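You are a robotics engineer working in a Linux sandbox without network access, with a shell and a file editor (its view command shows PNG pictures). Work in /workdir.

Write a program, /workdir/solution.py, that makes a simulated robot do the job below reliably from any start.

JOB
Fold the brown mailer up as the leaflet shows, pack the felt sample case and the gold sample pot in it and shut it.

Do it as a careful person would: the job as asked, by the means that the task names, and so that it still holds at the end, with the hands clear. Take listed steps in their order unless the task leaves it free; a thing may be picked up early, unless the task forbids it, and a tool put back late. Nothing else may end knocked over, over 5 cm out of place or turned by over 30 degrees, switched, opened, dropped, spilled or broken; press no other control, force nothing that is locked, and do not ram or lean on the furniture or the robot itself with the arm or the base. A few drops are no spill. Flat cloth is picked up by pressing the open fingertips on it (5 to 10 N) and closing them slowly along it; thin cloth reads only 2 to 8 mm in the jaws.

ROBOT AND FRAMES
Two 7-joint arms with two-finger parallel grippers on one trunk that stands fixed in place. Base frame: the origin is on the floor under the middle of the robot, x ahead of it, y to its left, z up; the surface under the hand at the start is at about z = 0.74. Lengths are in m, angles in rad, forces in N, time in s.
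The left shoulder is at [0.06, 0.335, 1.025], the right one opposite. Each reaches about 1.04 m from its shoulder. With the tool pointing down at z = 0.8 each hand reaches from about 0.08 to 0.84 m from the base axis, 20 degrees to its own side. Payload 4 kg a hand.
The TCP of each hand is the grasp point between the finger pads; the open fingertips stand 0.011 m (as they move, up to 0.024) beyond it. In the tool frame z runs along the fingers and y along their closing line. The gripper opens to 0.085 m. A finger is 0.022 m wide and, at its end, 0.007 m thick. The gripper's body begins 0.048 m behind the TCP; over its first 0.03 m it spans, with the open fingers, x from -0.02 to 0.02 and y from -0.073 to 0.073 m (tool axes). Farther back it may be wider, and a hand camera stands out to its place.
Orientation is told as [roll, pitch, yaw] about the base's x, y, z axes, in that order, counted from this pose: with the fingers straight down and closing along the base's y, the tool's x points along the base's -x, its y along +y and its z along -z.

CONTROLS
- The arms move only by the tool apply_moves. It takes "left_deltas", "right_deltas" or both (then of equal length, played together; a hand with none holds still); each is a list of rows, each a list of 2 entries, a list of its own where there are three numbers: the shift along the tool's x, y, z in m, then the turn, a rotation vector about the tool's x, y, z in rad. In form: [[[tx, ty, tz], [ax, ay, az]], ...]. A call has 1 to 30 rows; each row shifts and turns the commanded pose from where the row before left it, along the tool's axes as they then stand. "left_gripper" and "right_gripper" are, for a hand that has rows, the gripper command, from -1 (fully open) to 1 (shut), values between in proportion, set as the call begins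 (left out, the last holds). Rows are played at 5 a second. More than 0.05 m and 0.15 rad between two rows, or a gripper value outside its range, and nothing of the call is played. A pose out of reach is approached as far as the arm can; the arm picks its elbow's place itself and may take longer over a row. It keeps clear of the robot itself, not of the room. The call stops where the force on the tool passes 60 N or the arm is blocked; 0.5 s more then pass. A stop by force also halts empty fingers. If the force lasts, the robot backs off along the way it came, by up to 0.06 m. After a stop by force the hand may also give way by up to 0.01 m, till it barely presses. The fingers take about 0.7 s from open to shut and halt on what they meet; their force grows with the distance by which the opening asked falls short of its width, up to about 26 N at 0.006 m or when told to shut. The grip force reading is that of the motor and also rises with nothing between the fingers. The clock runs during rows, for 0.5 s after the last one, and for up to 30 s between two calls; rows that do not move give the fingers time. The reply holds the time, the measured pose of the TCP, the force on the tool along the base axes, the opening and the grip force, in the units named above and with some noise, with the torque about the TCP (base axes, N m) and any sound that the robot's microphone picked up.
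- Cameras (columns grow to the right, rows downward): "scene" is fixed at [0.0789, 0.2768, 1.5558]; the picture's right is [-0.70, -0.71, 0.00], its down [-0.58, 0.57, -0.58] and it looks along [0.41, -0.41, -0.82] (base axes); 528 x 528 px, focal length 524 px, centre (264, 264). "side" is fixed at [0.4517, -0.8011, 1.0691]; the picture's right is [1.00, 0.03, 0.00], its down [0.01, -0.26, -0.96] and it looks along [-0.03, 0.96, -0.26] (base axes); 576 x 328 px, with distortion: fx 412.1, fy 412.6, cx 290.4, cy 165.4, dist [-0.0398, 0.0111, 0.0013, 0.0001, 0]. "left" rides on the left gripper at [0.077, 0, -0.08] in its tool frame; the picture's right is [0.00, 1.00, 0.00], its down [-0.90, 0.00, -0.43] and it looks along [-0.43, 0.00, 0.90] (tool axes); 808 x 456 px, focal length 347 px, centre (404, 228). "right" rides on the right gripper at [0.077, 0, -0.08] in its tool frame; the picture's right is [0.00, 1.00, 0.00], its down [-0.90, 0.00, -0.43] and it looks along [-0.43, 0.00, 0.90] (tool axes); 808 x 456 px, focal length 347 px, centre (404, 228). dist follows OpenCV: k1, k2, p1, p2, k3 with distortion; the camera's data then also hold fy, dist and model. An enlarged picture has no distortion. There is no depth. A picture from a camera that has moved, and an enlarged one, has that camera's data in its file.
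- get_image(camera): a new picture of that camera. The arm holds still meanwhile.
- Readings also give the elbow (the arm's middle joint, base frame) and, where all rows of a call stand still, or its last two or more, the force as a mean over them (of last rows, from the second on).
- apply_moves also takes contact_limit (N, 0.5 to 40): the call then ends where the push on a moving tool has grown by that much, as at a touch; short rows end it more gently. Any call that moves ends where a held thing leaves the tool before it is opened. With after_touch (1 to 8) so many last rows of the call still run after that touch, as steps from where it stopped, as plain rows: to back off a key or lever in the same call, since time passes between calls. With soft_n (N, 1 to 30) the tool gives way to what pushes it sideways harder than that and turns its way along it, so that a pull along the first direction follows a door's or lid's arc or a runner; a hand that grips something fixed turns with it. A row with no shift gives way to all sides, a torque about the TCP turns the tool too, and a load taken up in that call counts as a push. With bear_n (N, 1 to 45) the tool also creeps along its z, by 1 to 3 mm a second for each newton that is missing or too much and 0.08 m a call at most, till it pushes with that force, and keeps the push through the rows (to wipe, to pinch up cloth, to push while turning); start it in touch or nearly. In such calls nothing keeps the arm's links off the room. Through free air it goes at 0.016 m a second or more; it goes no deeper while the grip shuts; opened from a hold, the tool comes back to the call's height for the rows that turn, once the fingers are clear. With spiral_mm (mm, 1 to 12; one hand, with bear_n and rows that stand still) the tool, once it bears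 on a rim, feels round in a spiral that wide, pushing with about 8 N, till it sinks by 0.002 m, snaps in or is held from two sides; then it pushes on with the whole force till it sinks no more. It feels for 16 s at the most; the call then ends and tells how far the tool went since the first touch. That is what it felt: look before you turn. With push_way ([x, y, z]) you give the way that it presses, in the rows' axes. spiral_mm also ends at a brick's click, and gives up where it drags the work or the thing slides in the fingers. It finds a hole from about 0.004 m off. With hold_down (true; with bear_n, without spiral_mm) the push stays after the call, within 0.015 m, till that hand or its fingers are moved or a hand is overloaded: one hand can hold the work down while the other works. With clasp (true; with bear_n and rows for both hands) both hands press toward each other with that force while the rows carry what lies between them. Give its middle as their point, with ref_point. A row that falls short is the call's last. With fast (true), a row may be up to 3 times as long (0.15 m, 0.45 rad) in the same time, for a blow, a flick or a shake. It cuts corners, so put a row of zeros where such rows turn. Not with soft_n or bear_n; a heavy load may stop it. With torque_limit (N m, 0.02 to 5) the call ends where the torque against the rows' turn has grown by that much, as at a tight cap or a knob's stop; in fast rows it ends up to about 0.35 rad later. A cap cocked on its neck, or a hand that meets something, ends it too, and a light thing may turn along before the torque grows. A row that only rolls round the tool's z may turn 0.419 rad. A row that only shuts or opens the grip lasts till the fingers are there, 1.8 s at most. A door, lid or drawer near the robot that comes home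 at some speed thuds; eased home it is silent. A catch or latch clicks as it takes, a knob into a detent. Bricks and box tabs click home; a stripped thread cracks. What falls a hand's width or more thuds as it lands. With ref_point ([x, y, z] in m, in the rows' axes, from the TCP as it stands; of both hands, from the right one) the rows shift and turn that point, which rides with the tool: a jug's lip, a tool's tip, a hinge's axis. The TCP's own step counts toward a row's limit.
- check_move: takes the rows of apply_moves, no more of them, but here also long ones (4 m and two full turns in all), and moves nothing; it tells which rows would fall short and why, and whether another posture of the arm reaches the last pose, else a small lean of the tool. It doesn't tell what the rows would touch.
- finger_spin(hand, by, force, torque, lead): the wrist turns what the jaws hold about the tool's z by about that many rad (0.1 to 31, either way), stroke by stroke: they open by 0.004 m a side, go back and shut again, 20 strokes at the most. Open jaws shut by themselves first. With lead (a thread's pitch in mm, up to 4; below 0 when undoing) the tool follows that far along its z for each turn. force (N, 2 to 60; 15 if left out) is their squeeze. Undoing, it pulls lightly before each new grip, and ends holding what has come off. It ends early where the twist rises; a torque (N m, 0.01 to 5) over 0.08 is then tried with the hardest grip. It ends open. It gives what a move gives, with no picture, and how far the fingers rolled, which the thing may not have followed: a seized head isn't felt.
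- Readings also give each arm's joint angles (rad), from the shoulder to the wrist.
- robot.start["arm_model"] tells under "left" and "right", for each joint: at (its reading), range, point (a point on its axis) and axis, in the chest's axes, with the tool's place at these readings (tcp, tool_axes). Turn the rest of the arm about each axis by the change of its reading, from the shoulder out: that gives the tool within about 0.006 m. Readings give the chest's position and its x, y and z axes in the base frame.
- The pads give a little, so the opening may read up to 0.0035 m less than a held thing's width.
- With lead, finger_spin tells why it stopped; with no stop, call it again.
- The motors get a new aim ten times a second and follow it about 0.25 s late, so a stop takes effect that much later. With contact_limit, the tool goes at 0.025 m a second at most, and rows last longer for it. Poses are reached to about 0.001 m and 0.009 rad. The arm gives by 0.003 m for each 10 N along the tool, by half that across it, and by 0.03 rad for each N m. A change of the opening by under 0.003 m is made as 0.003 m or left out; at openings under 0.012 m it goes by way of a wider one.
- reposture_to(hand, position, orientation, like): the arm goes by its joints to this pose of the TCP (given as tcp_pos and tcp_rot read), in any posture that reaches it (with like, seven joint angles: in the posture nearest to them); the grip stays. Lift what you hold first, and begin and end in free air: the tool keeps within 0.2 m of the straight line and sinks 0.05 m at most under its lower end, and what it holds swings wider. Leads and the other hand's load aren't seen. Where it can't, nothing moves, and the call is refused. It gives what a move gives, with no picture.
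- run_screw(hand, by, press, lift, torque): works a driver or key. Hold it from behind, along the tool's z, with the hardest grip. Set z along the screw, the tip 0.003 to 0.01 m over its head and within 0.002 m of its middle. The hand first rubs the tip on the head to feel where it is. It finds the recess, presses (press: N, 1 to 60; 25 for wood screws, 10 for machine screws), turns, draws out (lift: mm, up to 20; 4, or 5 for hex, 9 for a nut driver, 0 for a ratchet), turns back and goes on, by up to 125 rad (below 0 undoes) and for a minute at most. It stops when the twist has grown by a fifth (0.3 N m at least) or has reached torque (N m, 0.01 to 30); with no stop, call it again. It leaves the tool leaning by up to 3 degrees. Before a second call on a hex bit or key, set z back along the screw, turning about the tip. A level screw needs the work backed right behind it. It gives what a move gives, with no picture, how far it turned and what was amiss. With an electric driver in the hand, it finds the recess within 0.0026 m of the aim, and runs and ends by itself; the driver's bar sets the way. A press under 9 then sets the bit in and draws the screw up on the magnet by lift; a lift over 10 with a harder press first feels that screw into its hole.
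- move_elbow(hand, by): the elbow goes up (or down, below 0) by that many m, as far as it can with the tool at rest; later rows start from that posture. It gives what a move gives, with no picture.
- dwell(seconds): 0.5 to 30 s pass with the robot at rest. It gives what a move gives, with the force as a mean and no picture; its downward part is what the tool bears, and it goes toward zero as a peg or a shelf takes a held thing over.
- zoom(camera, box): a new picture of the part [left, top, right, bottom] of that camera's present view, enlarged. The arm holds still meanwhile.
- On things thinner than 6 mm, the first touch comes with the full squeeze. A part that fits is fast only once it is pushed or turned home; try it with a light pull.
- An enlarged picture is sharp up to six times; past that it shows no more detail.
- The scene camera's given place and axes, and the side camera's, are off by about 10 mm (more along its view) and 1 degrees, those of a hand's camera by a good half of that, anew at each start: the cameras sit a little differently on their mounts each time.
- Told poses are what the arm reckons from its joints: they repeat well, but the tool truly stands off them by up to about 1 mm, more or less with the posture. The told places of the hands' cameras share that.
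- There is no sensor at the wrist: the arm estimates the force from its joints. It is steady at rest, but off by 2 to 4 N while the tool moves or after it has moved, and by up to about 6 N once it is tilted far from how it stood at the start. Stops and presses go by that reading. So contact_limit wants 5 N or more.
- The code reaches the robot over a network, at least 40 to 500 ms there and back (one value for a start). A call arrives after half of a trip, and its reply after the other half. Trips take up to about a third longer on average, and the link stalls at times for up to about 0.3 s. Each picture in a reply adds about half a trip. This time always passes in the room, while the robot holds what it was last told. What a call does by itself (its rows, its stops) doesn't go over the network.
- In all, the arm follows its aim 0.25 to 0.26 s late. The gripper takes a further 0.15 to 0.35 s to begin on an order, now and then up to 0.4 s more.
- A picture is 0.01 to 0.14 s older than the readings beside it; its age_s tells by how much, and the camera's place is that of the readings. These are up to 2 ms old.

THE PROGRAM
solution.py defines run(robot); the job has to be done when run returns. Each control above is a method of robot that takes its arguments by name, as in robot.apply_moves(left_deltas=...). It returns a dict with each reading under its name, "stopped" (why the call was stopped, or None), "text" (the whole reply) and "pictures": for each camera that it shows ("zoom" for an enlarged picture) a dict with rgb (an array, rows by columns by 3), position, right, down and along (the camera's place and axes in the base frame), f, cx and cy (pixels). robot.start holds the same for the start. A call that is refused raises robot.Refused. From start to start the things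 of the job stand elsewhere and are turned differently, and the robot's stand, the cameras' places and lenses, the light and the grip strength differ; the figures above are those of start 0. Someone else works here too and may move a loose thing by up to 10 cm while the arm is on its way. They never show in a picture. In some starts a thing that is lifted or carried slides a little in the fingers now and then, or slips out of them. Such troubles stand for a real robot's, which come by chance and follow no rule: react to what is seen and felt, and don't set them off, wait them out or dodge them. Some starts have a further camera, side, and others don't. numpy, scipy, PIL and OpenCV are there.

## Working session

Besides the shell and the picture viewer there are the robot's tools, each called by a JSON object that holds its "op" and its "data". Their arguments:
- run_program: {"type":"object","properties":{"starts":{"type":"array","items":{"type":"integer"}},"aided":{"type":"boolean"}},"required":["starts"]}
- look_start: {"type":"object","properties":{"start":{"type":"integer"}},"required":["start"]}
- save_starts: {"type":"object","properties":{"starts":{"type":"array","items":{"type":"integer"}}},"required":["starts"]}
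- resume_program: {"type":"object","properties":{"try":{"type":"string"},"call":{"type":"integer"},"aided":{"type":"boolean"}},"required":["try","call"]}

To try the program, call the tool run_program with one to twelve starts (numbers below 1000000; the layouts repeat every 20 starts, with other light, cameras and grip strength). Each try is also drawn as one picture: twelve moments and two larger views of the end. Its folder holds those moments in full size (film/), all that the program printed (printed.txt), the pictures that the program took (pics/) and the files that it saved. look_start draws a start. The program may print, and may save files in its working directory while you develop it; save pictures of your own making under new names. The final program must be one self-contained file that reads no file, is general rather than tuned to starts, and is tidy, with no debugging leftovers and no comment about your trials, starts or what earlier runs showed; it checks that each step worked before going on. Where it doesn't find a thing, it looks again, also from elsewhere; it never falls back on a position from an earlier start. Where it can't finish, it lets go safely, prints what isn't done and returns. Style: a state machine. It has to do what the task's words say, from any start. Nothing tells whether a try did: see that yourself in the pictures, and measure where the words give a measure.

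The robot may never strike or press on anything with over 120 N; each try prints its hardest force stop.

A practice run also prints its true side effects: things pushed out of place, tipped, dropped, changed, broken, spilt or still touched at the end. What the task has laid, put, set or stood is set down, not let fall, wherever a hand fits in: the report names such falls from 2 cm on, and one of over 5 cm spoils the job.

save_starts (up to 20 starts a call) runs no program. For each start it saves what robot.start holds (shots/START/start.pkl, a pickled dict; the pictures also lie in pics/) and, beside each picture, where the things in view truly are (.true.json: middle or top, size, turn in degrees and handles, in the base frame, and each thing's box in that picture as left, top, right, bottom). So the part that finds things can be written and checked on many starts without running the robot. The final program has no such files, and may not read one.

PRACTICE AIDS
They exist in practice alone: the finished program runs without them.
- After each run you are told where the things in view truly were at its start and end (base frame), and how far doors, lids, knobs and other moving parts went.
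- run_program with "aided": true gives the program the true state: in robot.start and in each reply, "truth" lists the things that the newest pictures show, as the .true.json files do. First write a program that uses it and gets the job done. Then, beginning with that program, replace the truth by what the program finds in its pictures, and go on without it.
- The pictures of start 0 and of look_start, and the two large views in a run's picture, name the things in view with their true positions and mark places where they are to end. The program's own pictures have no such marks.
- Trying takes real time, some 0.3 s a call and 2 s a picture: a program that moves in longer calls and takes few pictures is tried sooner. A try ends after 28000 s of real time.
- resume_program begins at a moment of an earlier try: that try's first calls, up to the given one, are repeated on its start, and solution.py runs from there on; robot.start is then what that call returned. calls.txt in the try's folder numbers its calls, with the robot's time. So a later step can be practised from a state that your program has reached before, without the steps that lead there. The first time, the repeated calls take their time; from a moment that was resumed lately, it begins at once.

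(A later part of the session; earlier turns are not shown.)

```bash
cd /workdir; cat dev/fold.py dev/real.py dev/t1.py
```

```text
# ---------------------------------------------------------------- folding
# The mailer's frame: x along the front wall, y toward the lid, z up from the table (mm).

CARD = 2.8
HALF_X, HALF_Y, WALL, LID = 93.2, 56.5, 59.2, 109.3


class Flap:
    """A panel that lies flat beyond a crease: a point of the crease, the way out, its length."""

    def __init__(self, crease, outward, length):
        self.crease, self.outward, self.length = np.array(crease, float), np.array(outward, float), length

    def point(self, angle, radius, below=CARD / 2):
        """A point of its underside when it is raised by this angle."""
        out = radius * cos(angle) + below * sin(angle)
        return np.array([*(self.crease + out * self.outward), CARD / 2 + radius * sin(angle) - below * cos(angle)])

    def way(self, amount):
        return amount * self.outward

    def ref(self, amount):
        return np.array([*(amount * self.outward), 0])


class Folder:
    """The folding moves."""

    def __init__(self, arms):
        self.arms = arms
        self.frame = None

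    def note(self, tag):
        pass

    def at(self, hand, *where, **more):
        return hand.place(self.frame, *where, **more)

    def hold(self, hand, spot, spin, lean, width=OPEN, force=32):
        """Presses the blank on the table with both fingertips."""
        self.arms.travel({hand: [self.at(hand, (*spot, z), spin, lean, width=width) for z in (90, 16)]}, {hand: width})
        self.arms.touch(hand, 25)
        self.arms.bear(hand, force)

    def lift(self, hand, flap, spin, angle=62):
        """Presses a finger pad against the flap's edge and swings the edge off the table."""
        def pose(a, radius):
            return self.at(hand, flap.point(a, radius), spin, flap.way(4), flap.ref(OPEN / 2), width=OPEN)
        start = pose(0, flap.length + 6)
        self.arms.travel({hand: [start + [0, 0, z, 0, 0, 0] for z in (90, 12)]}, {hand: OPEN})
        self.arms.touch(hand)
        level = np.array([0, 0, hand.aim[2] - 0.5 - start[2], 0, 0, 0])
        arc = [pose(a, flap.length - 7.5) + level for a in (0, 4, 8, 14, *np.linspace(22, angle, 6))]
        self.arms.move({hand: [start + level] + arc}, step=7)
        self.note("lifted")
        self.arms.move({hand: [pose(a, flap.length + 7) for a in (angle - 8, 40, 25)]}, step=20)

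    def front_wall(self, hand):
        flap = Flap((25, -HALF_Y), (0, -1), 58.6)
        self.lift(hand, flap, -360)

        def pose(at):
            return self.at(hand, at, -360, (8, -18), (0, 6.7, 0), width=0)
        self.arms.move({hand: [pose((35, -132, 45)), pose((35, -128, 8))]}, {hand: 0})
        self.note("behind")
        flap = Flap((35, -HALF_Y), (0, -1), 58.6)
        self.arms.move({hand: [pose((35, -108, 8))] + [pose(flap.point(a, 45)) for a in range(30, 166, 15)]}, step=12)
        self.note("creased")
        self.arms.move({hand: [pose(flap.point(a, 48)) for a in (140, 115, 90, 70)] + [pose((35, -100, 90))]}, step=20)

    def swing_lid(self, hand, holder):
        tuck = Flap((20, HALF_Y + WALL + LID), (0, 1), 52.5)
        self.lift(hand, tuck, -360, 66)

        def fork(at):
            return self.at(hand, at, -360, (0, 12), (0, 30, 0), width=60)
        self.arms.move({hand: [fork((20, 287, 45)), fork((20, 280, 6))]}, {hand: 60})
        self.note("fork")

        def grip(back, tip, pull=0):
            root = Flap((20, HALF_Y), (0, 1), 0).point(back, WALL + LID + pull, 0)
            return self.at(hand, root + [0, 22 * cos(back + tip), 22 * sin(back + tip)], -360,
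                           (0, 90 - back - tip), width=CARD)
        self.arms.move({hand: [fork((20, 264, 14)), fork((20, 254, 20))]}, step=8)
        self.note("forked")
        self.arms.move({hand: grip(0, 78)}, {hand: 0}, step=5)
        self.note("pinched")
        self.arms.ease_off(holder, 45)
        self.arms.move({holder: self.at(holder, (150, 0, 30), -360, (25, 0))})
        self.hold(holder, (150, 0), -360, (25, 0))
        self.note("side hold")
        self.arms.move({hand: [grip(b, 78 - 0.8 * b, min(b / 15, 3)) for b in range(10, 131, 10)]}, step=25)
        self.note("swung")
        self.arms.move({hand: [grip(b, 0.6 * (85 - b), 0) for b in (115, 100, 80, 64)]}, step=25)
        self.arms.move({}, {hand: 40})
        self.arms.move({hand: hand.drawn_back(60)})
        self.note("let go")

    def back_wall(self, hand):
        flap = Flap((-10, HALF_Y), (0, 1), WALL)

        def pose(at, lean):
            return self.at(hand, at, -270, (0, lean), (0, -11, 0), width=0)
        self.arms.move({hand: [pose((60, 200, 260), 10), pose((0, 170, 100), 25), pose((-10, 135, 36), 30)]}, {hand: 0})
        self.note("behind")
        self.arms.move({hand: [pose(flap.point(a, 45), np.interp(a, (90, 150), (30, 10))) for a in range(60, 166, 15)]}, step=12)
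        self.note("creased")
        self.arms.move({hand: [pose(flap.point(a, 45), np.interp(a, (90, 150), (30, 10))) for a in (140, 115, 90, 70)] + [pose((0, 130, 60), 25)]}, step=20)

    def hold_base(self, hand):
        self.hold(hand, (22, -5), -360, (22, 0), width=30)

    def ears(self, hand):
        def pose(at, lean):
            return self.at(hand, at, np.interp(at[1], (-60, 0), (-125, -100)), lean, width=0)

        def around(way, angle, lean):
            return pose((90 + 38 * cos(angle), way * (HALF_Y - 38 * sin(angle)), 9), lean)
        self.arms.travel({hand: [pose((130, -105, 100), (25, 0)), pose((108, -108, 12), (25, 0))]}, {hand: 0})
        self.note("ear start")
        self.arms.move({hand: [around(-1, a, (25, -8)) for a in range(-30, 121, 15)]}, step=15)
        self.note("front ear")
        self.arms.move({hand: [pose((100, -8, 9), (25, -8)), pose((170, 0, 20), (40, 0)), pose((165, 100, 14), (50, 0)), pose((108, 108, 12), (52, 0))]})
        self.note("ear start")
        self.arms.move({hand: [around(1, a, (np.interp(a, (60, 110), (52, 30)), np.interp(a, (30, 90), (0, -12)))) for a in range(-30, 121, 15)]}, step=15)
        self.note("back ear")
        self.arms.move({hand: [pose((100, 8, 9), (30, -12)), pose((170, 0, 30), (20, -5))]})

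    def side(self, hand):
        flap = Flap((155.7, 0), (1, 0), 60.6)
        self.lift(hand, flap, -90, 80)

        def pose(x, z, lean, width=0):
            return self.at(hand, (x, 0, z), -90, (lean, -10), (-width / 2 - 6.7, 0, 0), width=width)
        self.arms.travel({hand: [pose(225, 40, 25), pose(218, 10, 25)]}, {hand: 0})
        self.note("behind")
        self.arms.move({hand: [pose(190, 14, 25), pose(172, 45, 25), pose(145, 72, 25)]}, step=12)
        self.note("up")
        self.arms.move({hand: [pose(110, 90, 20), pose(80, 92, 12)]}, step=12)
        self.note("up")
        self.arms.move({hand: [pose(50, 80, 5, 44)]}, {hand: 44}, step=12)
        self.note("over")
        self.arms.move({hand: [pose(46, 55, 0, 44), pose(48, 35, 0, 44)]}, step=10)
        self.note("down")
        self.arms.move({hand: [pose(50, 18, 0, 44)]}, step=10)
        self.note("down")
        self.arms.move({hand: [self.at(hand, (89.8, 0, 12), -90, (0, -10), width=10)]}, {hand: 0}, step=3)
        self.note("pinch")
        self.arms.move({}, {hand: 30})
        self.arms.travel({hand: hand.drawn_back(70)})
        self.note("rolled")


# ---- development helpers
from PIL import Image
from scipy.optimize import least_squares
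SHORT={'front wall':'front','back wall':'back','lid':'lid','tuck flap':'tuck'}
for _s in('left','right'):
    for _k,_v in {'front ear':'fe','back ear':'be','lid wing':'wing','outer wall':'out','wall top':'top','inner wall':'in'}.items(): SHORT[_s+' '+_k]=_s[0]+_v
class Spy:
    def __init__(s,robot): s.r=robot; s.start=robot.start; s.Refused=robot.Refused; s.n=0
    def __getattr__(s,k):
        def call(**a):
            q=getattr(s.r,k)(**a); s.n+=1
            if k in('apply_moves','reposture_to'):
                for l in q['text'].split('\n'):
                    if l.strip() and not l.startswith(('time','left_','right_','chest','left joints','right joints')) and 'as much as was asked' not in l: print('  #',s.n,l[:200])
            return q
        return call
class Dev:
    def __init__(s,robot):
        s.robot=Spy(robot); s.arms=Arms(s.robot); s.imgs=[]; s.yaw=None; s.at=np.array([430,0,800.]); s.cams=['side']; s.half=170
        s.campics={}
        for h in s.arms.hands:
            est=-180-h.side*np.degrees(2.44-s.arms.reply[h.name+'_joint angles'][6]); h.aim[3]+=360*round((est-h.aim[3])/360); h.pose[3]=h.aim[3]
    def cam(s,name):
        if name not in s.campics: s.campics[name]=s.robot.get_image(camera=name)['pictures'][name]
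        return s.campics[name]
    def pic(s,name,tag=''):
        if name in('left','right'): q=s.robot.get_image(camera=name); im=q['pictures'][name]['rgb']
        else:
            c=s.cam(name); d=s.at/1000-c['position']; z=d@c['along']; u=d@c['right']/z*c['f']+c['cx']; v=d@c['down']/z*c['f']+c['cy']; h=s.half/1000/z*c['f']; H,W=c['rgb'].shape[:2]
            q=s.robot.zoom(camera=name,box=[max(0,int(u-h*1.25)),max(0,int(v-h)),min(W-1,int(u+h*1.25)),min(H-1,int(v+h))]); im=q['pictures']['zoom']['rgb']
        im=cv2.resize(im,(420,int(420*im.shape[0]/im.shape[1])),interpolation=cv2.INTER_AREA); im=np.clip(im*(130/np.median(im)),0,255).astype('uint8')
        cv2.putText(im,tag,(4,16),0,0.55,(255,0,0),2); s.imgs.append(im)
        return {t['name'].replace('brown mailer ',''):t for t in q.get('truth',[])}
    def note(s,tag):
        T={}
        for c in s.cams: T.update(s.pic(c,tag))
        s.T=T; b=T.get('brown mailer',{})
        print(f'{tag:9s} #{s.robot.n} t{s.arms.reply["time"]:.0f}',b.get('centre'),b.get('yaw'),b.get('tilt'),' '.join(f'{SHORT[k]}{t["now"]:.0f}' for k,t in sorted(T.items()) if k in SHORT and abs(t['now'])>2),
              *[f'{h.name[0].upper()}{h.force.round().astype(int).tolist()}w{h.opening:.0f}e{(h.pose-h.aim)[:3].round().astype(int).tolist()}'.replace(' ','') for h in s.arms.hands])
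    def frame(s):
        T={}
        for c in('side','scene'):
            T.update({t['name'].replace('brown mailer ',''):t for t in s.robot.get_image(camera=c).get('truth',[])})
        b=T['brown mailer']; K={'front wall':(0,-56.5),'back wall':(0,56.5),'left outer wall':(-93.2,0),'right outer wall':(93.2,0)}
        for k,sg in(('left',-1),('right',1)):
            if abs(T.get(k+' outer wall',{}).get('now',9))<1: K[k+' wall top']=(sg*152.3,0); K[k+' inner wall']=(sg*159.1,0)
        def f(p):
            F=Frame(p[0],p[1],0,p[2]); e=[F.world([*v,0])[:2]-np.array(T[k]['pivot'][:2])*1000 for k,v in K.items() if k in T]
            return np.concatenate(e+[p[:2]-np.array(b['centre'][:2])*1000,[p[2]-b['yaw']]])
        p=least_squares(f,[b['centre'][0]*1000,b['centre'][1]*1000,b['yaw']]).x; print('frame',p.round(1)); s.at=np.array([p[0]+30,p[1],830]); s.T=T
        return Frame(p[0],p[1],740,p[2])
    def sheet(s,name='sheet.png',cols=4):
        if not s.imgs: return
        H=max(i.shape[0] for i in s.imgs); f=[np.pad(i,((0,H-i.shape[0]),(0,0),(0,0))) for i in s.imgs]; f+=[f[0]*0]*(-len(f)%cols)
        Image.fromarray(np.vstack([np.hstack(f[i:i+cols]) for i in range(0,len(f),cols)])).save(name); s.imgs=[]
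def run(robot):
    d=Dev(robot); f=Folder(d.arms); f.note=d.note
    try: trial(d,f,d.arms,*d.arms.hands)
    finally: d.sheet()
def trial(d,f,A,L,R):
    f.frame=d.frame()
    A.ease_off(L,45)
    A.travel({R:[f.at(R,(200,130,120),-270,(20,10)),f.at(R,(220,0,150),-125,(20,0))],L:[f.at(L,(150,-5,110),-360,(22,0)),f.at(L,(40,-5,110),-360,(22,0))]},{L:30})
    f.hold_base(L)
    A.bear(L,15); A.bear(L,15,L.shifted(x=65),step=12); A.ease_off(L); f.frame=d.frame(); f.hold_base(L); d.at=f.frame.world((110,0,70)); d.half=120; d.note('hold')
    f.ears(R); f.note('ears'); f.side(R)
```

```bash
cd /workdir; cat dev/lsim.py dev/ik.py dev/lrun.py dev/l2.py
```

```text
"""Local stand-in: hinged blank + two floating hands, same calls as the real robot."""
import numpy as np, mujoco, cv2, pickle
from scipy.spatial import ConvexHull
from scipy.spatial.transform import Rotation as Rot
from PIL import Image
from ik import Arm
R0=np.diag([-1.,1,-1]); T=2.8; ZT=0.74
def mx(p): return [(-x,y) for x,y in p]
def my(p): return [(x,-y) for x,y in p]
def rect(x0,x1,y0,y1): return [(x0,y0),(x1,y0),(x1,y1),(x0,y1)]
EAR=[(90,59.5),(138,59.5),(141.5,62.5),(141.5,96.3),(117.5,110.6),(90,112.8)]
WING=[(82.1,118),(88,118),(100,123),(117,139),(133,163),(133,200),(82.1,218.5)]
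TUCK=[(-80,225),(80,225),(80,258),(74,272),(60,277.5),(-60,277.5),(-74,272),(-80,258)]
# name: parent, pivot, axis, outline, crease length
P={'front':('base',(0,-56.5),(-1,0),rect(-90,90,-115.1,-56.5),180),
   'back':('base',(0,56.5),(1,0),rect(-90,90,56.5,115.7),180),
   'lid':('back',(0,115.7),(1,0),rect(-83.5,83.5,115.7,225),167),
   'tuck':('lid',(0,225),(1,0),TUCK,160)}
for s,f,k in(('r',lambda p:p,1),('l',mx,-1)):
    P[s+'fe']=('front',(90*k,0),(0,-k),f(my(EAR)),54); P[s+'be']=('back',(90*k,0),(0,-k),f(EAR),54)
    P[s+'wing']=('lid',(82.1*k,0),(0,-k),f(WING),100)
    P[s+'out']=('base',(93.2*k,0),(0,-k),f(rect(93.2,152.3,-57.3,57.3)),113)
    P[s+'top']=(s+'out',(152.3*k,0),(0,-k),f(rect(152.3,159.1,-53,53)),106)
    P[s+'in']=(s+'top',(159.1*k,0),(0,-k),f([(159.1,-53),(216.3,-52),(216.3,52),(159.1,53)]),106)
NAMES=list(P)
def v(a): return ' '.join(f'{x/1000:.6f}' for x in np.ravel(a))
def build(mu):
    meshes=[]; 
    def mesh(pts):
        meshes.append(f'<mesh name="m{len(meshes)}" vertex="{v(pts)}"/>'); return f'm{len(meshes)-1}'
    def slab(o): return mesh([(x,y,z) for x,y in o for z in(-T/2,T/2)])
    def body(n):
        par,pv,ax,o,L=P[n]; k=mu['k']*L/1000
        return (f'<body name="{n}"><joint name="{n}" pos="{v([*pv,0])}" axis="{ax[0]} {ax[1]} 0" stiffness="{k}" damping="{k*0.03}" frictionloss="{k*0.03}" armature="2e-5" range="-178 178" solreffriction="0.004 1" solimpfriction="0.99 0.999 0.001"/>'
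                f'<geom class="card" type="mesh" mesh="{slab(o)}"/>'+''.join(body(c) for c in P if P[c][0]==n)+'</body>')
    box=f'<body name="base" pos="0.45 0 0.7414"><joint type="free" name="base" armature="0"/><geom class="card" type="mesh" mesh="{slab(rect(-93.2,93.2,-56.5,56.5))}"/>'+''.join(body(c) for c in P if P[c][0]=='base')+'</body>'
    def prism(yz,hx,k=1): return mesh([(x,k*y,z) for y,z in yz for x in(-hx,hx)])
    def cyl(r,z0,z1): return mesh([(r*np.cos(a),r*np.sin(a),z) for a in np.arange(12)*np.pi/6 for z in(z0,z1)])
    def cub(x0,x1,y,z0,z1): return mesh([(x,yy,z) for x in(x0,x1) for yy in(-y,y) for z in(z0,z1)])
    hands='';eq='';act=''
    for i,h in enumerate(('left','right')):
        ct=2<<i; g=lambda m,nm,cl='hand': f'<geom name="{h}_{nm}" class="{cl}" type="mesh" mesh="{m}" contype="{ct}" conaffinity="{7-ct}"/>'
        cam=mesh([(82+a*.9*12+c*-.43*12,b*12,-101+a*.43*12+c*.9*12) for a in(-1,1) for b in(-1,1) for c in(-1,1)])
        s=f'<body name="{h}" pos="0.4 {0.3-0.6*i} 1.1" gravcomp="1"><freejoint name="{h}"/><inertial pos="0 0 0" mass="3" diaginertia=".03 .03 .03"/><site name="{h}"/>'
        s+=g(prism([(-20,-50),(20,-50),(42,-82),(37,-101),(-37,-101),(-42,-82)],15),'palm')+g(cyl(38.5,-101,-310),'body')+g(cub(-55,-32,14,-123,-84),'block')+g(cam,'cam')+g(cub(37,79,45,-171,-135),'bump')
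        s+=g(mesh([(x,y,z+d) for x,z in((37,-122),(74,-107)) for y in(-6,6) for d in(-5,5)]),'strut')
        for j,k in enumerate((1,-1)):
            J=lambda nm,y,z: f'<joint name="{h}{nm}{j}" pos="{v([0,k*y,z])}" axis="{k} 0 0" armature="0.002" damping="0.02"/><inertial pos="0 0 0" mass=".02" diaginertia="1e-5 1e-5 1e-5"/>'
            s+=f'<body gravcomp="1">{J("k",13.2,-77.5)}'+g(prism([(8,-73),(17,-83),(55,-37),(46,-29)],17,k),f'knuckle{j}')
            s+=f'<body gravcomp="1">{J("f",50.2,-33.5)}'+g(cub(0,0,0,0,0) if 0 else mesh([(x,k*y,z) for x in(-11,11) for y in(42.7,49.4) for z in(-26.5,11)]),f'pad{j}','pad')
            s+=g(prism([(48,-30),(55.7,-30),(55.7,0),(54,4.5),(48,4.5)],7.5,k),f'back{j}')+g(prism([(44,-36),(55.7,-26),(70,-34),(72,-44),(62,-46),(46,-40)],11,k),f'foll{j}')+'</body></body>'
            s+=f'<body gravcomp="1">{J("d",30.6,-83.5)}'+g(prism([(56,-93),(68,-94),(75,-38),(63,-36)],13.5,k),f'coup{j}')+'</body>'
            sr='solref="0.004 1" solimp="0.99 0.999 0.001"'
            eq+=f'<joint joint1="{h}f{j}" joint2="{h}k{j}" polycoef="0 -1 0 0 0" {sr}/><joint joint1="{h}d{j}" joint2="{h}k{j}" {sr}/>'
        eq+=f'<joint joint1="{h}k0" joint2="{h}k1" {sr}/>'
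        hands+=s+f'</body><body name="{h}m" mocap="true"><site name="{h}m"/></body>'
        act+=f'<position name="{h}g" joint="{h}k0" kp="55" kv="0.6" forcerange="-2.9 2.9"/>'
    items=f'<body name="case" pos="0.5 0.4 0.7485"><freejoint name="case"/><geom name="case" type="box" size=".029 .021 .0085" mass="0.03" conaffinity="7"/></body><body name="pot" pos="0.5 -0.4 0.7485"><freejoint name="pot"/><geom name="pot" type="cylinder" size=".022 .0085" mass="0.03" conaffinity="7"/></body>'
    return f'''<mujoco><option timestep="0.001" integrator="implicitfast" cone="elliptic" impratio="10"/>
<default><geom solref="0.003 1" solimp="0.97 0.995 0.0005" friction="{mu['table']} 0.002 0.0001"/>
<default class="card"><geom density="190" friction="{mu['card']} 0.002 0.0001" conaffinity="7"/></default>
<default class="hand"><geom priority="1" friction="{mu['hand']} 0.002 0.0001"/></default><default class="pad"><geom priority="2" friction="{mu['pad']} 0.002 0.0001"/></default></default>
<asset>{''.join(meshes)}</asset><worldbody><geom name="table" type="plane" pos="0 0 0.74" size="2 2 1" conaffinity="7"/>{box}{hands}{items}</worldbody><equality>{eq}</equality><actuator>{act}</actuator></mujoco>'''
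def qof(w): return np.arctan2(37,44)-np.arcsin((37-(85.4-w)/2)/57.49)
def wof(q): return 85.4-2*(37-57.49*np.sin(np.arctan2(37,44)-q))
class Refused(Exception): pass
class Local:
    Refused=Refused
    def __init__(s,pose=(0.45,0,-90),**mu):
        s.mu=dict(dict(k=0.86,card=0.4,table=0.5,hand=0.4,pad=1.0),**mu)
        s.m=m=mujoco.MjModel.from_xml_string(build(s.mu)); s.d=d=mujoco.MjData(m)
        s.qa=np.array([m.joint(n).qposadr[0] for n in NAMES]); s.acc=np.zeros(len(NAMES))
        a=np.radians(pose[2]); d.qpos[:7]=[pose[0],pose[1],0.7414,np.cos(a/2),0,0,np.sin(a/2)]
        s.cmd={'left':(np.array([0.45,0.3,1.05]),R0),'right':(np.array([0.45,-0.3,1.05]),R0)}
        s.aim=dict(s.cmd); s.grip={'left':85.4,'right':85.4}; s.gw=dict(s.grip); s.gd={'left':0,'right':0}
        for h,(p,R) in s.cmd.items():
            a=m.joint(h).qposadr[0]; d.qpos[a:a+7]=[*p,*Rot.from_matrix(R).as_quat(scalar_first=True)]
        s.arm={h:Arm(h) for h in s.cmd}; s.kin={}; s.F={h:np.zeros(3) for h in s.cmd}; s.log={}; s.frames=[]; s.latched={'l':False,'r':False}; s.trace=[]
        s.bid={h:m.body(h).id for h in s.cmd}; s.dof={h:m.joint(h).dofadr[0] for h in s.cmd}
        for h in s.cmd: m.dof_damping[s.dof[h]:s.dof[h]+6]=[220,220,220,2.5,2.5,2.5]
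        mujoco.mj_forward(m,d); s.start=s.reply(None); s.every=0; s.next=0
        s.gname=[m.geom(i).name or m.body(m.geom_bodyid[i]).name for i in range(m.ngeom)]
    def state(s): return pickle.dumps((s.d,s.m.qpos_spring.copy(),s.acc,s.cmd,s.aim,s.grip,s.gw,s.latched,s.arm))
    def restore(s,b):
        d,q,s.acc,s.cmd,s.aim,s.grip,s.gw,s.latched,s.arm=pickle.loads(b); mujoco.mj_copyData(s.d,s.m,d); s.m.qpos_spring[:]=q; s.start=s.reply(None)
    def pose(s,h): return s.d.xpos[s.bid[h]].copy(),s.d.xmat[s.bid[h]].reshape(3,3).copy()
    def tick(s):
        m,d=s.m,s.d
        for i,h in enumerate(s.cmd):
            p,R=s.pose(h); q,Q=s.aim[h]
            s.F[h]=F=R@((R.T@(q-p))*[2200,2200,2300]); E=Q@R.T
            d.xfrc_applied[s.bid[h]]=[*F,*(33*0.5*np.array([E[2,1]-E[1,2],E[0,2]-E[2,0],E[1,0]-E[0,1]]))]
            if s.gd[h]>0: s.gd[h]-=0.005
            else: s.gw[h]+=np.clip(s.grip[h]-s.gw[h],-0.6,0.6)
            d.ctrl[i]=qof(s.gw[h])
        mujoco.mj_step(m,d,5)
        q=d.qpos[s.qa]; s.acc=np.maximum(s.acc,abs(q)); y=np.maximum(0.227,0.13+0.425*s.acc)
        m.qpos_spring[s.qa]=np.clip(m.qpos_spring[s.qa],q-y,q+y)
        a=s.angles()
        for k in 'lr':
            if not s.latched[k] and a[k+'out']>84 and abs(a[k+'out']+a[k+'top']+a[k+'in']-270)<2.5:
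                s.latched[k]=True
                for n in('out','top','in'): m.jnt_stiffness[m.joint(k+n).id]=3; m.dof_damping[m.joint(k+n).dofadr[0]]=0.03
            if s.latched[k]:
                for n in('out','top','in'): m.qpos_spring[m.joint(k+n).qposadr[0]]=np.pi/2
        if int(d.time*200)%10==0:
            f=np.zeros(6)
            for i in range(d.ncon):
                a,b=sorted((s.gname[d.contact.geom[i][0]],s.gname[d.contact.geom[i][1]]),key=lambda n:not n.startswith(('left','right')))
                if a.startswith(('left_','right_')):
                    mujoco.mj_contactForce(m,d,i,f); s.log[a+':'+b]=max(s.log.get(a+':'+b,0),f[0])
        if s.every and d.time>=s.next: s.snap(); s.next=d.time+s.every
    def put(s,**ang):
        for n,a in ang.items():
            i=NAMES.index(n); s.d.qpos[s.qa[i]]=s.m.qpos_spring[s.qa[i]]=np.radians(a); s.acc[i]=np.radians(abs(a)/0.575+13) if a else 0
    def angles(s): return dict(zip(NAMES,np.degrees(s.d.qpos[s.qa])))
    def boxpose(s):
        R=s.d.xmat[1].reshape(3,3); return s.d.xpos[1].copy(),np.degrees(np.arctan2(R[1,0],R[0,0])),np.degrees(np.arccos(min(1,R[2,2])))
    def reply(s,stop):
        r={'stopped':stop,'text':'','time':round(s.d.time,2)}
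        for h in s.cmd:
            p,R=s.pose(h); r[h+'_tcp_pos']=p.round(4).tolist(); r[h+'_tcp_rot']=Rot.from_matrix(R@R0).as_euler('xyz').round(3).tolist()
            r[h+'_ft_force']=(-s.F[h]).round(1).tolist(); r[h+'_gripper_width']=round(wof(s.d.joint(h+'k0').qpos[0])/1000,4)
        return r
    def dwell(s,seconds):
        for _ in range(int(seconds*200)): s.tick()
        return s.reply(None)
    def apply_moves(s,left_deltas=None,right_deltas=None,left_gripper=None,right_gripper=None,contact_limit=None,bear_n=None,hold_down=None,push_way=None):
        rows={h:r for h,r in(('left',left_deltas),('right',right_deltas)) if r}
        for h,g in(('left',left_gripper),('right',right_gripper)):
            if g is not None and h in rows: s.grip[h]=85.4*(1-g)/2-(4 if g>0.99 else 0); s.gd[h]=0.15
        F0={h:s.F[h].copy() for h in rows}; stop=None
        for i in range(len(next(iter(rows.values())))):
            a={}
            for h,r in rows.items():
                t,w=np.array(r[i][0]),np.array(r[i][1])
                if np.linalg.norm(t)>0.05 or np.linalg.norm(w)>0.15: raise Refused('row too long')
                p,R=s.cmd[h]; a[h]=(p,R@t,R,Rot.from_rotvec(w/40).as_matrix()); s.cmd[h]=(p+R@t,R@Rot.from_rotvec(w).as_matrix())
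            for h in rows:
                A=s.arm[h]; e=A.follow(*s.cmd[h]); H=h[0].upper()
                for k,val,bad in(('miss',e*1000,2),('reach',np.linalg.norm(A.P[5]-A.P[1])*1000,715),('q6',abs(np.degrees(A.q[5])),110),('q7',abs(np.degrees(A.q[6])),168),('near',300-A.P[5][0]*1000,100)):
                    if val>bad: s.kin[H+k]=max(s.kin.get(H+k,0),val)
            n=40 if not contact_limit else int(max(40,max(np.linalg.norm(x[1]) for x in a.values())/0.025*200))
            for k in range(1,n+1):
                for h,(p,t,R,dR) in a.items():
                    s.aim[h]=(p+t*k/n,s.aim[h][1]@dR if k<=40 else s.aim[h][1])
                s.tick()
                for h in rows:
                    Fc=s.F[h]-220*s.d.qvel[s.dof[h]:s.dof[h]+3]
                    if (contact_limit and k>10 and np.linalg.norm(Fc-F0[h])>contact_limit) or (np.linalg.norm(Fc)>60 and np.linalg.norm(s.d.qvel[s.dof[h]:s.dof[h]+3])<0.03): stop='contact' if contact_limit else 'force'
                if stop: break
            if stop:
                for h in rows: s.cmd[h]=s.pose(h)
            s.aim=dict(s.cmd)
            if stop: break
        if bear_n:
            for _ in range(300):
                for h in rows:
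                    p,R=s.cmd[h]; u=R@np.array(push_way or [0,0,1.]); s.cmd[h]=s.aim[h]=(p+u*np.clip((bear_n-s.F[h]@u)*0.002,-.02,.02)*0.005,R)
                s.tick()
        s.dwell(0.5); return s.reply(stop)
    def draw(s,az,el,size=(420,340),scale=1100,at=(0,20,70)):
        m,d=s.m,s.d; W,H=size; c,yaw,_=s.boxpose(); B=Rot.from_euler('z',getattr(s,'vyaw',yaw),degrees=True).as_matrix()
        az,el=np.radians([az,el]); fw=B@np.array([-np.sin(az)*np.cos(el),np.cos(az)*np.cos(el),-np.sin(el)]); rt=B@np.array([np.cos(az),np.sin(az),0]); dn=np.cross(fw,rt)
        V=np.stack([rt,dn,fw]); o=np.array([c[0],c[1],ZT])+B@np.array(at)/1000
        img=np.full((H,W,3),235,np.uint8); zb=np.full((H,W),9.,'f')
        if not hasattr(s,'hull'):
            s.hull={}
            for g in range(1,m.ngeom):
                if m.geom_type[g]==7: k=m.geom_dataid[g]; p=m.mesh_vert[m.mesh_vertadr[k]:m.mesh_vertadr[k]+m.mesh_vertnum[k]].astype(float)
                elif m.geom_type[g]==6: p=np.array([(x,y,z) for x in(-1,1) for y in(-1,1) for z in(-1,1)])*m.geom_size[g]
                else: p=np.array([(.022*np.cos(a),.022*np.sin(a),z) for a in np.arange(12)*np.pi/6 for z in(-.0085,.0085)])
                h=ConvexHull(p); F={}
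                for f,e in zip(h.simplices,h.equations): F.setdefault(tuple(e[:3].round(2)+0),set()).update(f)
                s.hull[g]=(p,[(np.array(n),list(i)) for n,i in F.items()])
        X,Y=np.meshgrid(np.arange(W,dtype='f'),np.arange(H,dtype='f'))
        for g,(p,faces) in s.hull.items():
            R=V@d.geom_xmat[g].reshape(3,3); q=p@R.T+V@(d.geom_xpos[g]-o); nm=s.gname[g]
            col=np.array((120,150,230) if nm.startswith('left') else (120,210,130) if nm.startswith('right') else (230,60,60) if nm in('pot','case') else (225,170,110))*(1.15 if 'pad' in nm else 1)
            uv=q[:,:2]*scale+[W/2,H/2]
            for n,i in faces:
                n=R@n
                if n[2]>-0.02: continue
                poly=cv2.convexHull((uv[i]*16).astype('i')); x,y,w,h=cv2.boundingRect(poly//16); x0,y0,x1,y1=max(x,0),max(y,0),min(x+w+1,W),min(y+h+1,H)
                if x1<=x0 or y1<=y0: continue
                k=np.zeros((y1-y0,x1-x0),np.uint8); pp=poly-np.array([x0*16,y0*16],'i'); cv2.fillConvexPoly(k,pp,2,8,4); cv2.polylines(k,[pp],True,1,1,8,4)
                z=np.clip(q[i[0],2]-(n[0]*(X[y0:y1,x0:x1]-uv[i[0],0])+n[1]*(Y[y0:y1,x0:x1]-uv[i[0],1]))/scale/n[2],q[i,2].min(),q[i,2].max())
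                ok=(k>0)&(z<zb[y0:y1,x0:x1]+1e-4); zb[y0:y1,x0:x1][ok]=z[ok]
                img[y0:y1,x0:x1][ok]=np.clip(col*(0.55-0.45*n[2])*np.where(k[ok]==1,0.45,1)[:,None],0,255)
        return img
    views=[(35,30)]; kw={}
    def snap(s,tag=''):
        for az,el in s.views:
            im=s.draw(az,el,**s.kw); cv2.putText(im,f'{s.d.time:.1f} {tag}',(4,14),0,0.45,(0,0,0)); s.frames.append(im)
    def sheet(s,name='t.png',cols=4):
        f=s.frames+[s.frames[0]*0]*(-len(s.frames)%cols)
        Image.fromarray(np.vstack([np.hstack(f[i:i+cols]) for i in range(0,len(f),cols)])).save(name); s.frames=[]
if __name__=='__main__':
    import time
    r=Local(); t=time.time(); r.apply_moves(right_deltas=[[[0,0.03,0.025],[0,0,0]]]*8,right_gripper=1,left_deltas=[[[0,-0.02,0.025],[0,0,0.1]]]*8); print(time.time()-t,r.d.time,r.reply(None),r.m.body_subtreemass[1])
    r.views=[(35,30),(0,0),(90,0),(0,89)]; r.snap(); r.sheet()
import numpy as np,pickle
from scipy.spatial.transform import Rotation as Rot
AM=pickle.load(open('/workdir/shots/0/start.pkl','rb'))['arm_model']
def rod(a,t):
    K=np.array([[0,-a[2],a[1]],[a[2],0,-a[0]],[-a[1],a[0],0]]); return np.eye(3)+np.sin(t)*K+(1-np.cos(t))*K@K
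class Arm:
    def __init__(s,h):
        m=AM[h]; s.at=np.array(m['at']); s.q=s.at.copy(); s.rng=np.array(m['range']); s.pt=np.array(m['point'])+[0,0,1.025]; s.ax=np.array(m['axis']); s.ax/=np.linalg.norm(s.ax,axis=1)[:,None]
        s.tcp=np.array(m['tcp'])+[0,0,1.025]; s.R=Rot.from_matrix(np.array(m['tool_axes'])).as_matrix()
    def fk(s,q):
        R=np.eye(3);t=np.zeros(3);P=[];A=[]
        for i in range(7):
            P.append(R@s.pt[i]+t);A.append(R@s.ax[i]); r=rod(s.ax[i],q[i]-s.at[i]); t=t+R@(s.pt[i]-r@s.pt[i]); R=R@r
        return R@s.tcp+t,R@s.R,np.array(P),np.array(A)
    def follow(s,p,R,n=8):
        for k in range(n):
            c,C,P,A=s.fk(s.q); J=np.vstack([np.cross(A,c-P).T,0.3*A.T]); e=np.r_[p-c,0.3*Rot.from_matrix(R@C.T).as_rotvec()]
            lo,hi=s.q-s.rng[:,0],s.rng[:,1]-s.q
            g=np.maximum(0.4-lo,0)-np.maximum(0.4-hi,0); g[3]=0; g[2]+=0.03*(np.sign(s.at[2])*1.0-s.q[2])
            W=np.ones(7)
            for _ in range(2):
                Jw=J*W; Ji=Jw.T@np.linalg.inv(Jw@Jw.T+1e-4*np.eye(6)); dq=W*(Ji@e+(np.eye(7)-Ji@Jw)@g*0.5*(k<n-3))
                W[(s.q+dq<s.rng[:,0])|(s.q+dq>s.rng[:,1])]=0
            s.q=np.clip(s.q+np.clip(dq,-.2,.2),*s.rng.T)
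        c,C,P,A=s.fk(s.q); s.P=P
        return np.linalg.norm(p-c)+0.3*Rot.from_matrix(R@C.T).magnitude()
import sys,os,pickle,time; sys.path.insert(0,'dev')
from lsim import *
from motion import *
def setup(load=None,pose=(0.37,0,-90),**mu):
    r=Local(pose,**mu); 
    if load: b,aims=pickle.load(open(f'/tmp/{load}.pk','rb')); r.restore(b)
    A=Arms(r)
    if load:
        for h,(a,w) in zip(A.hands,aims): h.aim=a; h.width=w
    return r,A
def save(r,A,name): pickle.dump((r.state(),[(h.aim,h.width) for h in A.hands]),open(f'/tmp/{name}.pk','wb'))
def frame(r):
    c,yaw,_=r.boxpose(); return Frame(c[0]*1000,c[1]*1000,740,yaw)
def rep(r,tag,snap=True):
    c,yaw,t=r.boxpose()
    print(f'{tag:10s} t{r.d.time:.0f} box',(c*1000).round().astype(int),round(yaw,1),round(t,1),' '.join(f'{k}{a:.0f}' for k,a in r.angles().items() if abs(a)>2),'|',' '.join(f"{k.replace('right_','R').replace('left_','L')}={f:.0f}" for k,f in r.log.items() if f>0.2),*[f'!{k}={v:.0f}' for k,v in r.kin.items()]); r.log={}; r.kin={}
    if snap: r.snap(tag)
exec(open('dev/fold.py').read())
def folder(r,A):
    f=Folder(A); f.frame=frame(r); f.note=lambda t: rep(r,t); return f
from lrun import *
r,A=setup(); L,R=A.hands; f=folder(r,A)
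r.put(front=80,back=80,tuck=15,rfe=-30,lfe=-30,rbe=-30,lbe=-30)
r.views=[(25,20)]; r.kw=dict(scale=1100,at=(60,0,90))
A.move({R:f.at(R,(150,-60,150),-90),L:f.at(L,(80,-20,150),-360,(20,0))})
f.hold_base(L); f.ears(R); f.note('ears'); save(r,A,'ears'); f.side(R)
r.sheet()
```

```bash
cd /workdir; cat runs/022_start14/printed.txt | cut -c1-260 | head -60; ls runs/022_start14 runs/021_start14; ls start0/pics pics | head -40; tail -30 runs/021_start14/calls.txt
```

```text
frame [365.6  -6.3 -90.3]
  # 10 stopped in row 3 (left hand): the held thing left the tool; the commanded pose is now the measured one
frame [378.5  -8.  -91.4]
hold      #18 t113 [0.378, -0.008, 0.741] -91.0 0 back66 front74 lfe-16 rfe-16 L[-4,5,32]w31e[0,0,-1] R[-2,-1,0]w0e[0,0,0]
  # 19 right hand out of reach, approached as far as the arm can: row 5 (row 5: joint 4 at its end (1 is at the shoulder); short by 0.009 m and 0.0 rad)
  # 20 right hand out of reach, approached as far as the arm can: row 1 (row 1: joint 4 at its end (1 is at the shoulder); short by 0.032 m and 0.0 rad)
  # 21 right hand out of reach, approached as far as the arm can: row 1 (row 1: joint 4 at its end (1 is at the shoulder); short by 0.031 m and 0.0 rad)
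ear start #22 t119 [0.379, -0.008, 0.741] -91.0 0 back66 front74 lfe-16 rfe-16 L[-5,4,32]w31e[0,0,-1] R[0,0,0]w0e[0,0,0]
  # 23 right hand out of reach, approached as far as the arm can: row 1 (row 1: joint 4 at its end (1 is at the shoulder); short by 0.013 m and 0.017 rad)
front ear #24 t120 [0.379, -0.008, 0.741] -91.0 0 back66 front74 lfe-16 rfe-16 L[-4,4,32]w31e[0,0,-1] R[0,-1,1]w0e[0,0,0]
  # 25 stops so far: 1, the hardest at 93 N
  # 25 stopped in row 3 (right hand): the force on the tool passed its limit at 93 N (the readings are from after the stop); the commanded pose is now the measured one
ear start #26 t122 [0.38, -0.007, 0.741] -91.0 0 back65 front74 lfe-16 rfe-11 L[-2,3,4]w30e[0,0,0] R[-3,-4,7]w0e[0,0,0]
  # 27 stops so far: 2, the hardest at 93 N
  # 27 stopped in row 5 (right hand): the force on the tool passed its limit at 62 N (the readings are from after the stop); the commanded pose is now the measured one
back ear  #28 t124 [0.375, -0.003, 0.742] -88.0 0 back64 front97 lfe-16 rfe14 L[0,1,0]w30e[0,0,0] R[0,-2,7]w0e[0,0,0]
  # 29 stops so far: 3, the hardest at 93 N
  # 29 stopped in row 3 (right hand): the force on the tool passed its limit at 60 N (the readings are from after the stop); the commanded pose is now the measured one
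ears      #30 t126 [0.366, 0.005, 0.745] -83.0 2 back64 front122 lfe-16 rfe15 rout-8 rtop6 L[0,1,1]w30e[0,0,0] R[-3,-2,6]w0e[0,0,0]
  # 31 stops so far: 3, the hardest at 93 N
  # 32 stops so far: 3, the hardest at 93 N
  # 33 stops so far: 3, the hardest at 93 N
  # 34 stops so far: 3, the hardest at 93 N
lifted    #35 t136 [0.368, 0.007, 0.742] -82.0 0 back63 front76 lfe-16 rfe2 L[0,1,0]w30e[0,0,0] R[-1,-2,0]w85e[0,-1,0]
  # 36 stops so far: 3, the hardest at 93 N
  # 37 stops so far: 3, the hardest at 93 N
behind    #38 t140 [0.368, 0.007, 0.742] -82.0 0 back63 front76 lfe-16 rfe2 L[0,1,0]w30e[0,0,0] R[-3,0,0]w0e[-1,0,0]
  # 39 stops so far: 3, the hardest at 93 N
up        #40 t142 [0.368, 0.007, 0.742] -82.0 0 back63 front76 lfe-16 rfe2 L[0,1,1]w30e[0,0,0] R[-2,-1,-1]w0e[0,0,-1]
  # 41 stops so far: 3, the hardest at 93 N
up        #42 t145 [0.368, 0.007, 0.742] -82.0 0 back63 front76 lfe-16 rfe2 L[-1,0,0]w30e[0,0,0] R[0,0,0]w0e[0,0,0]
  # 43 stops so far: 3, the hardest at 93 N
over      #44 t147 [0.368, 0.007, 0.742] -82.0 0 back63 front76 lfe-16 rfe2 L[0,1,0]w30e[0,0,0] R[-1,-3,-1]w44e[0,0,0]
  # 45 stops so far: 3, the hardest at 93 N
down      #46 t149 [0.368, 0.007, 0.742] -82.0 0 back63 front76 lfe-16 rfe2 L[0,0,0]w30e[0,0,0] R[-1,-1,-1]w44e[0,0,0]
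  # 47 stops so far: 3, the hardest at 93 N
down      #48 t150 [0.368, 0.007, 0.742] -82.0 0 back63 front76 lfe-16 rfe2 L[0,1,0]w30e[0,0,0] R[1,-1,-1]w44e[0,0,-1]
  # 49 stops so far: 3, the hardest at 93 N
pinch     #50 t152 [0.368, 0.007, 0.742] -82.0 0 back63 front76 lfe-16 rfe2 L[0,0,0]w30e[0,0,0] R[2,-1,-1]w0e[0,0,-1]
  # 51 stops so far: 3, the hardest at 93 N
  # 52 stops so far: 3, the hardest at 93 N
rolled    #53 t155 [0.368, 0.007, 0.742] -82.0 0 back63 front76 lfe-16 rfe2 L[-1,1,0]w30e[0,0,0] R[0,0,-1]w30e[0,-1,0]
runs/021_start14:
calls.txt
film
film.png
pics
printed.txt
sheet.png
solution.py

runs/022_start14:
calls.txt
film
film.png
pics
printed.txt
sheet.png
solution.py
pics:

start0/pics:
000_left.json
000_left.png
000_right.json
000_right.png
000_scene.json
000_scene.png
000_side.json
000_side.png
34 48.7 s apply_moves
35 51.8 s apply_moves
36 51.9 s zoom
37 53.4 s apply_moves
38 54.8 s apply_moves
39 54.9 s zoom
40 56.7 s apply_moves
41 56.8 s zoom
42 58.2 s apply_moves
43 58.4 s zoom
44 60.3 s apply_moves
45 61.9 s apply_moves
46 63.4 s apply_moves
47 65.2 s apply_moves
48 66.4 s apply_moves
49 66.6 s zoom
50 72.5 s apply_moves
51 72.7 s zoom
52 76.2 s apply_moves
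53 77.6 s apply_moves
54 79.4 s apply_moves
55 79.6 s zoom
56 79.8 s get_image
57 80.1 s get_image
58 84.6 s apply_moves
59 84.8 s zoom
60 88.7 s apply_moves
61 88.9 s zoom
62 91.5 s apply_moves
63 91.8 s zoom
```

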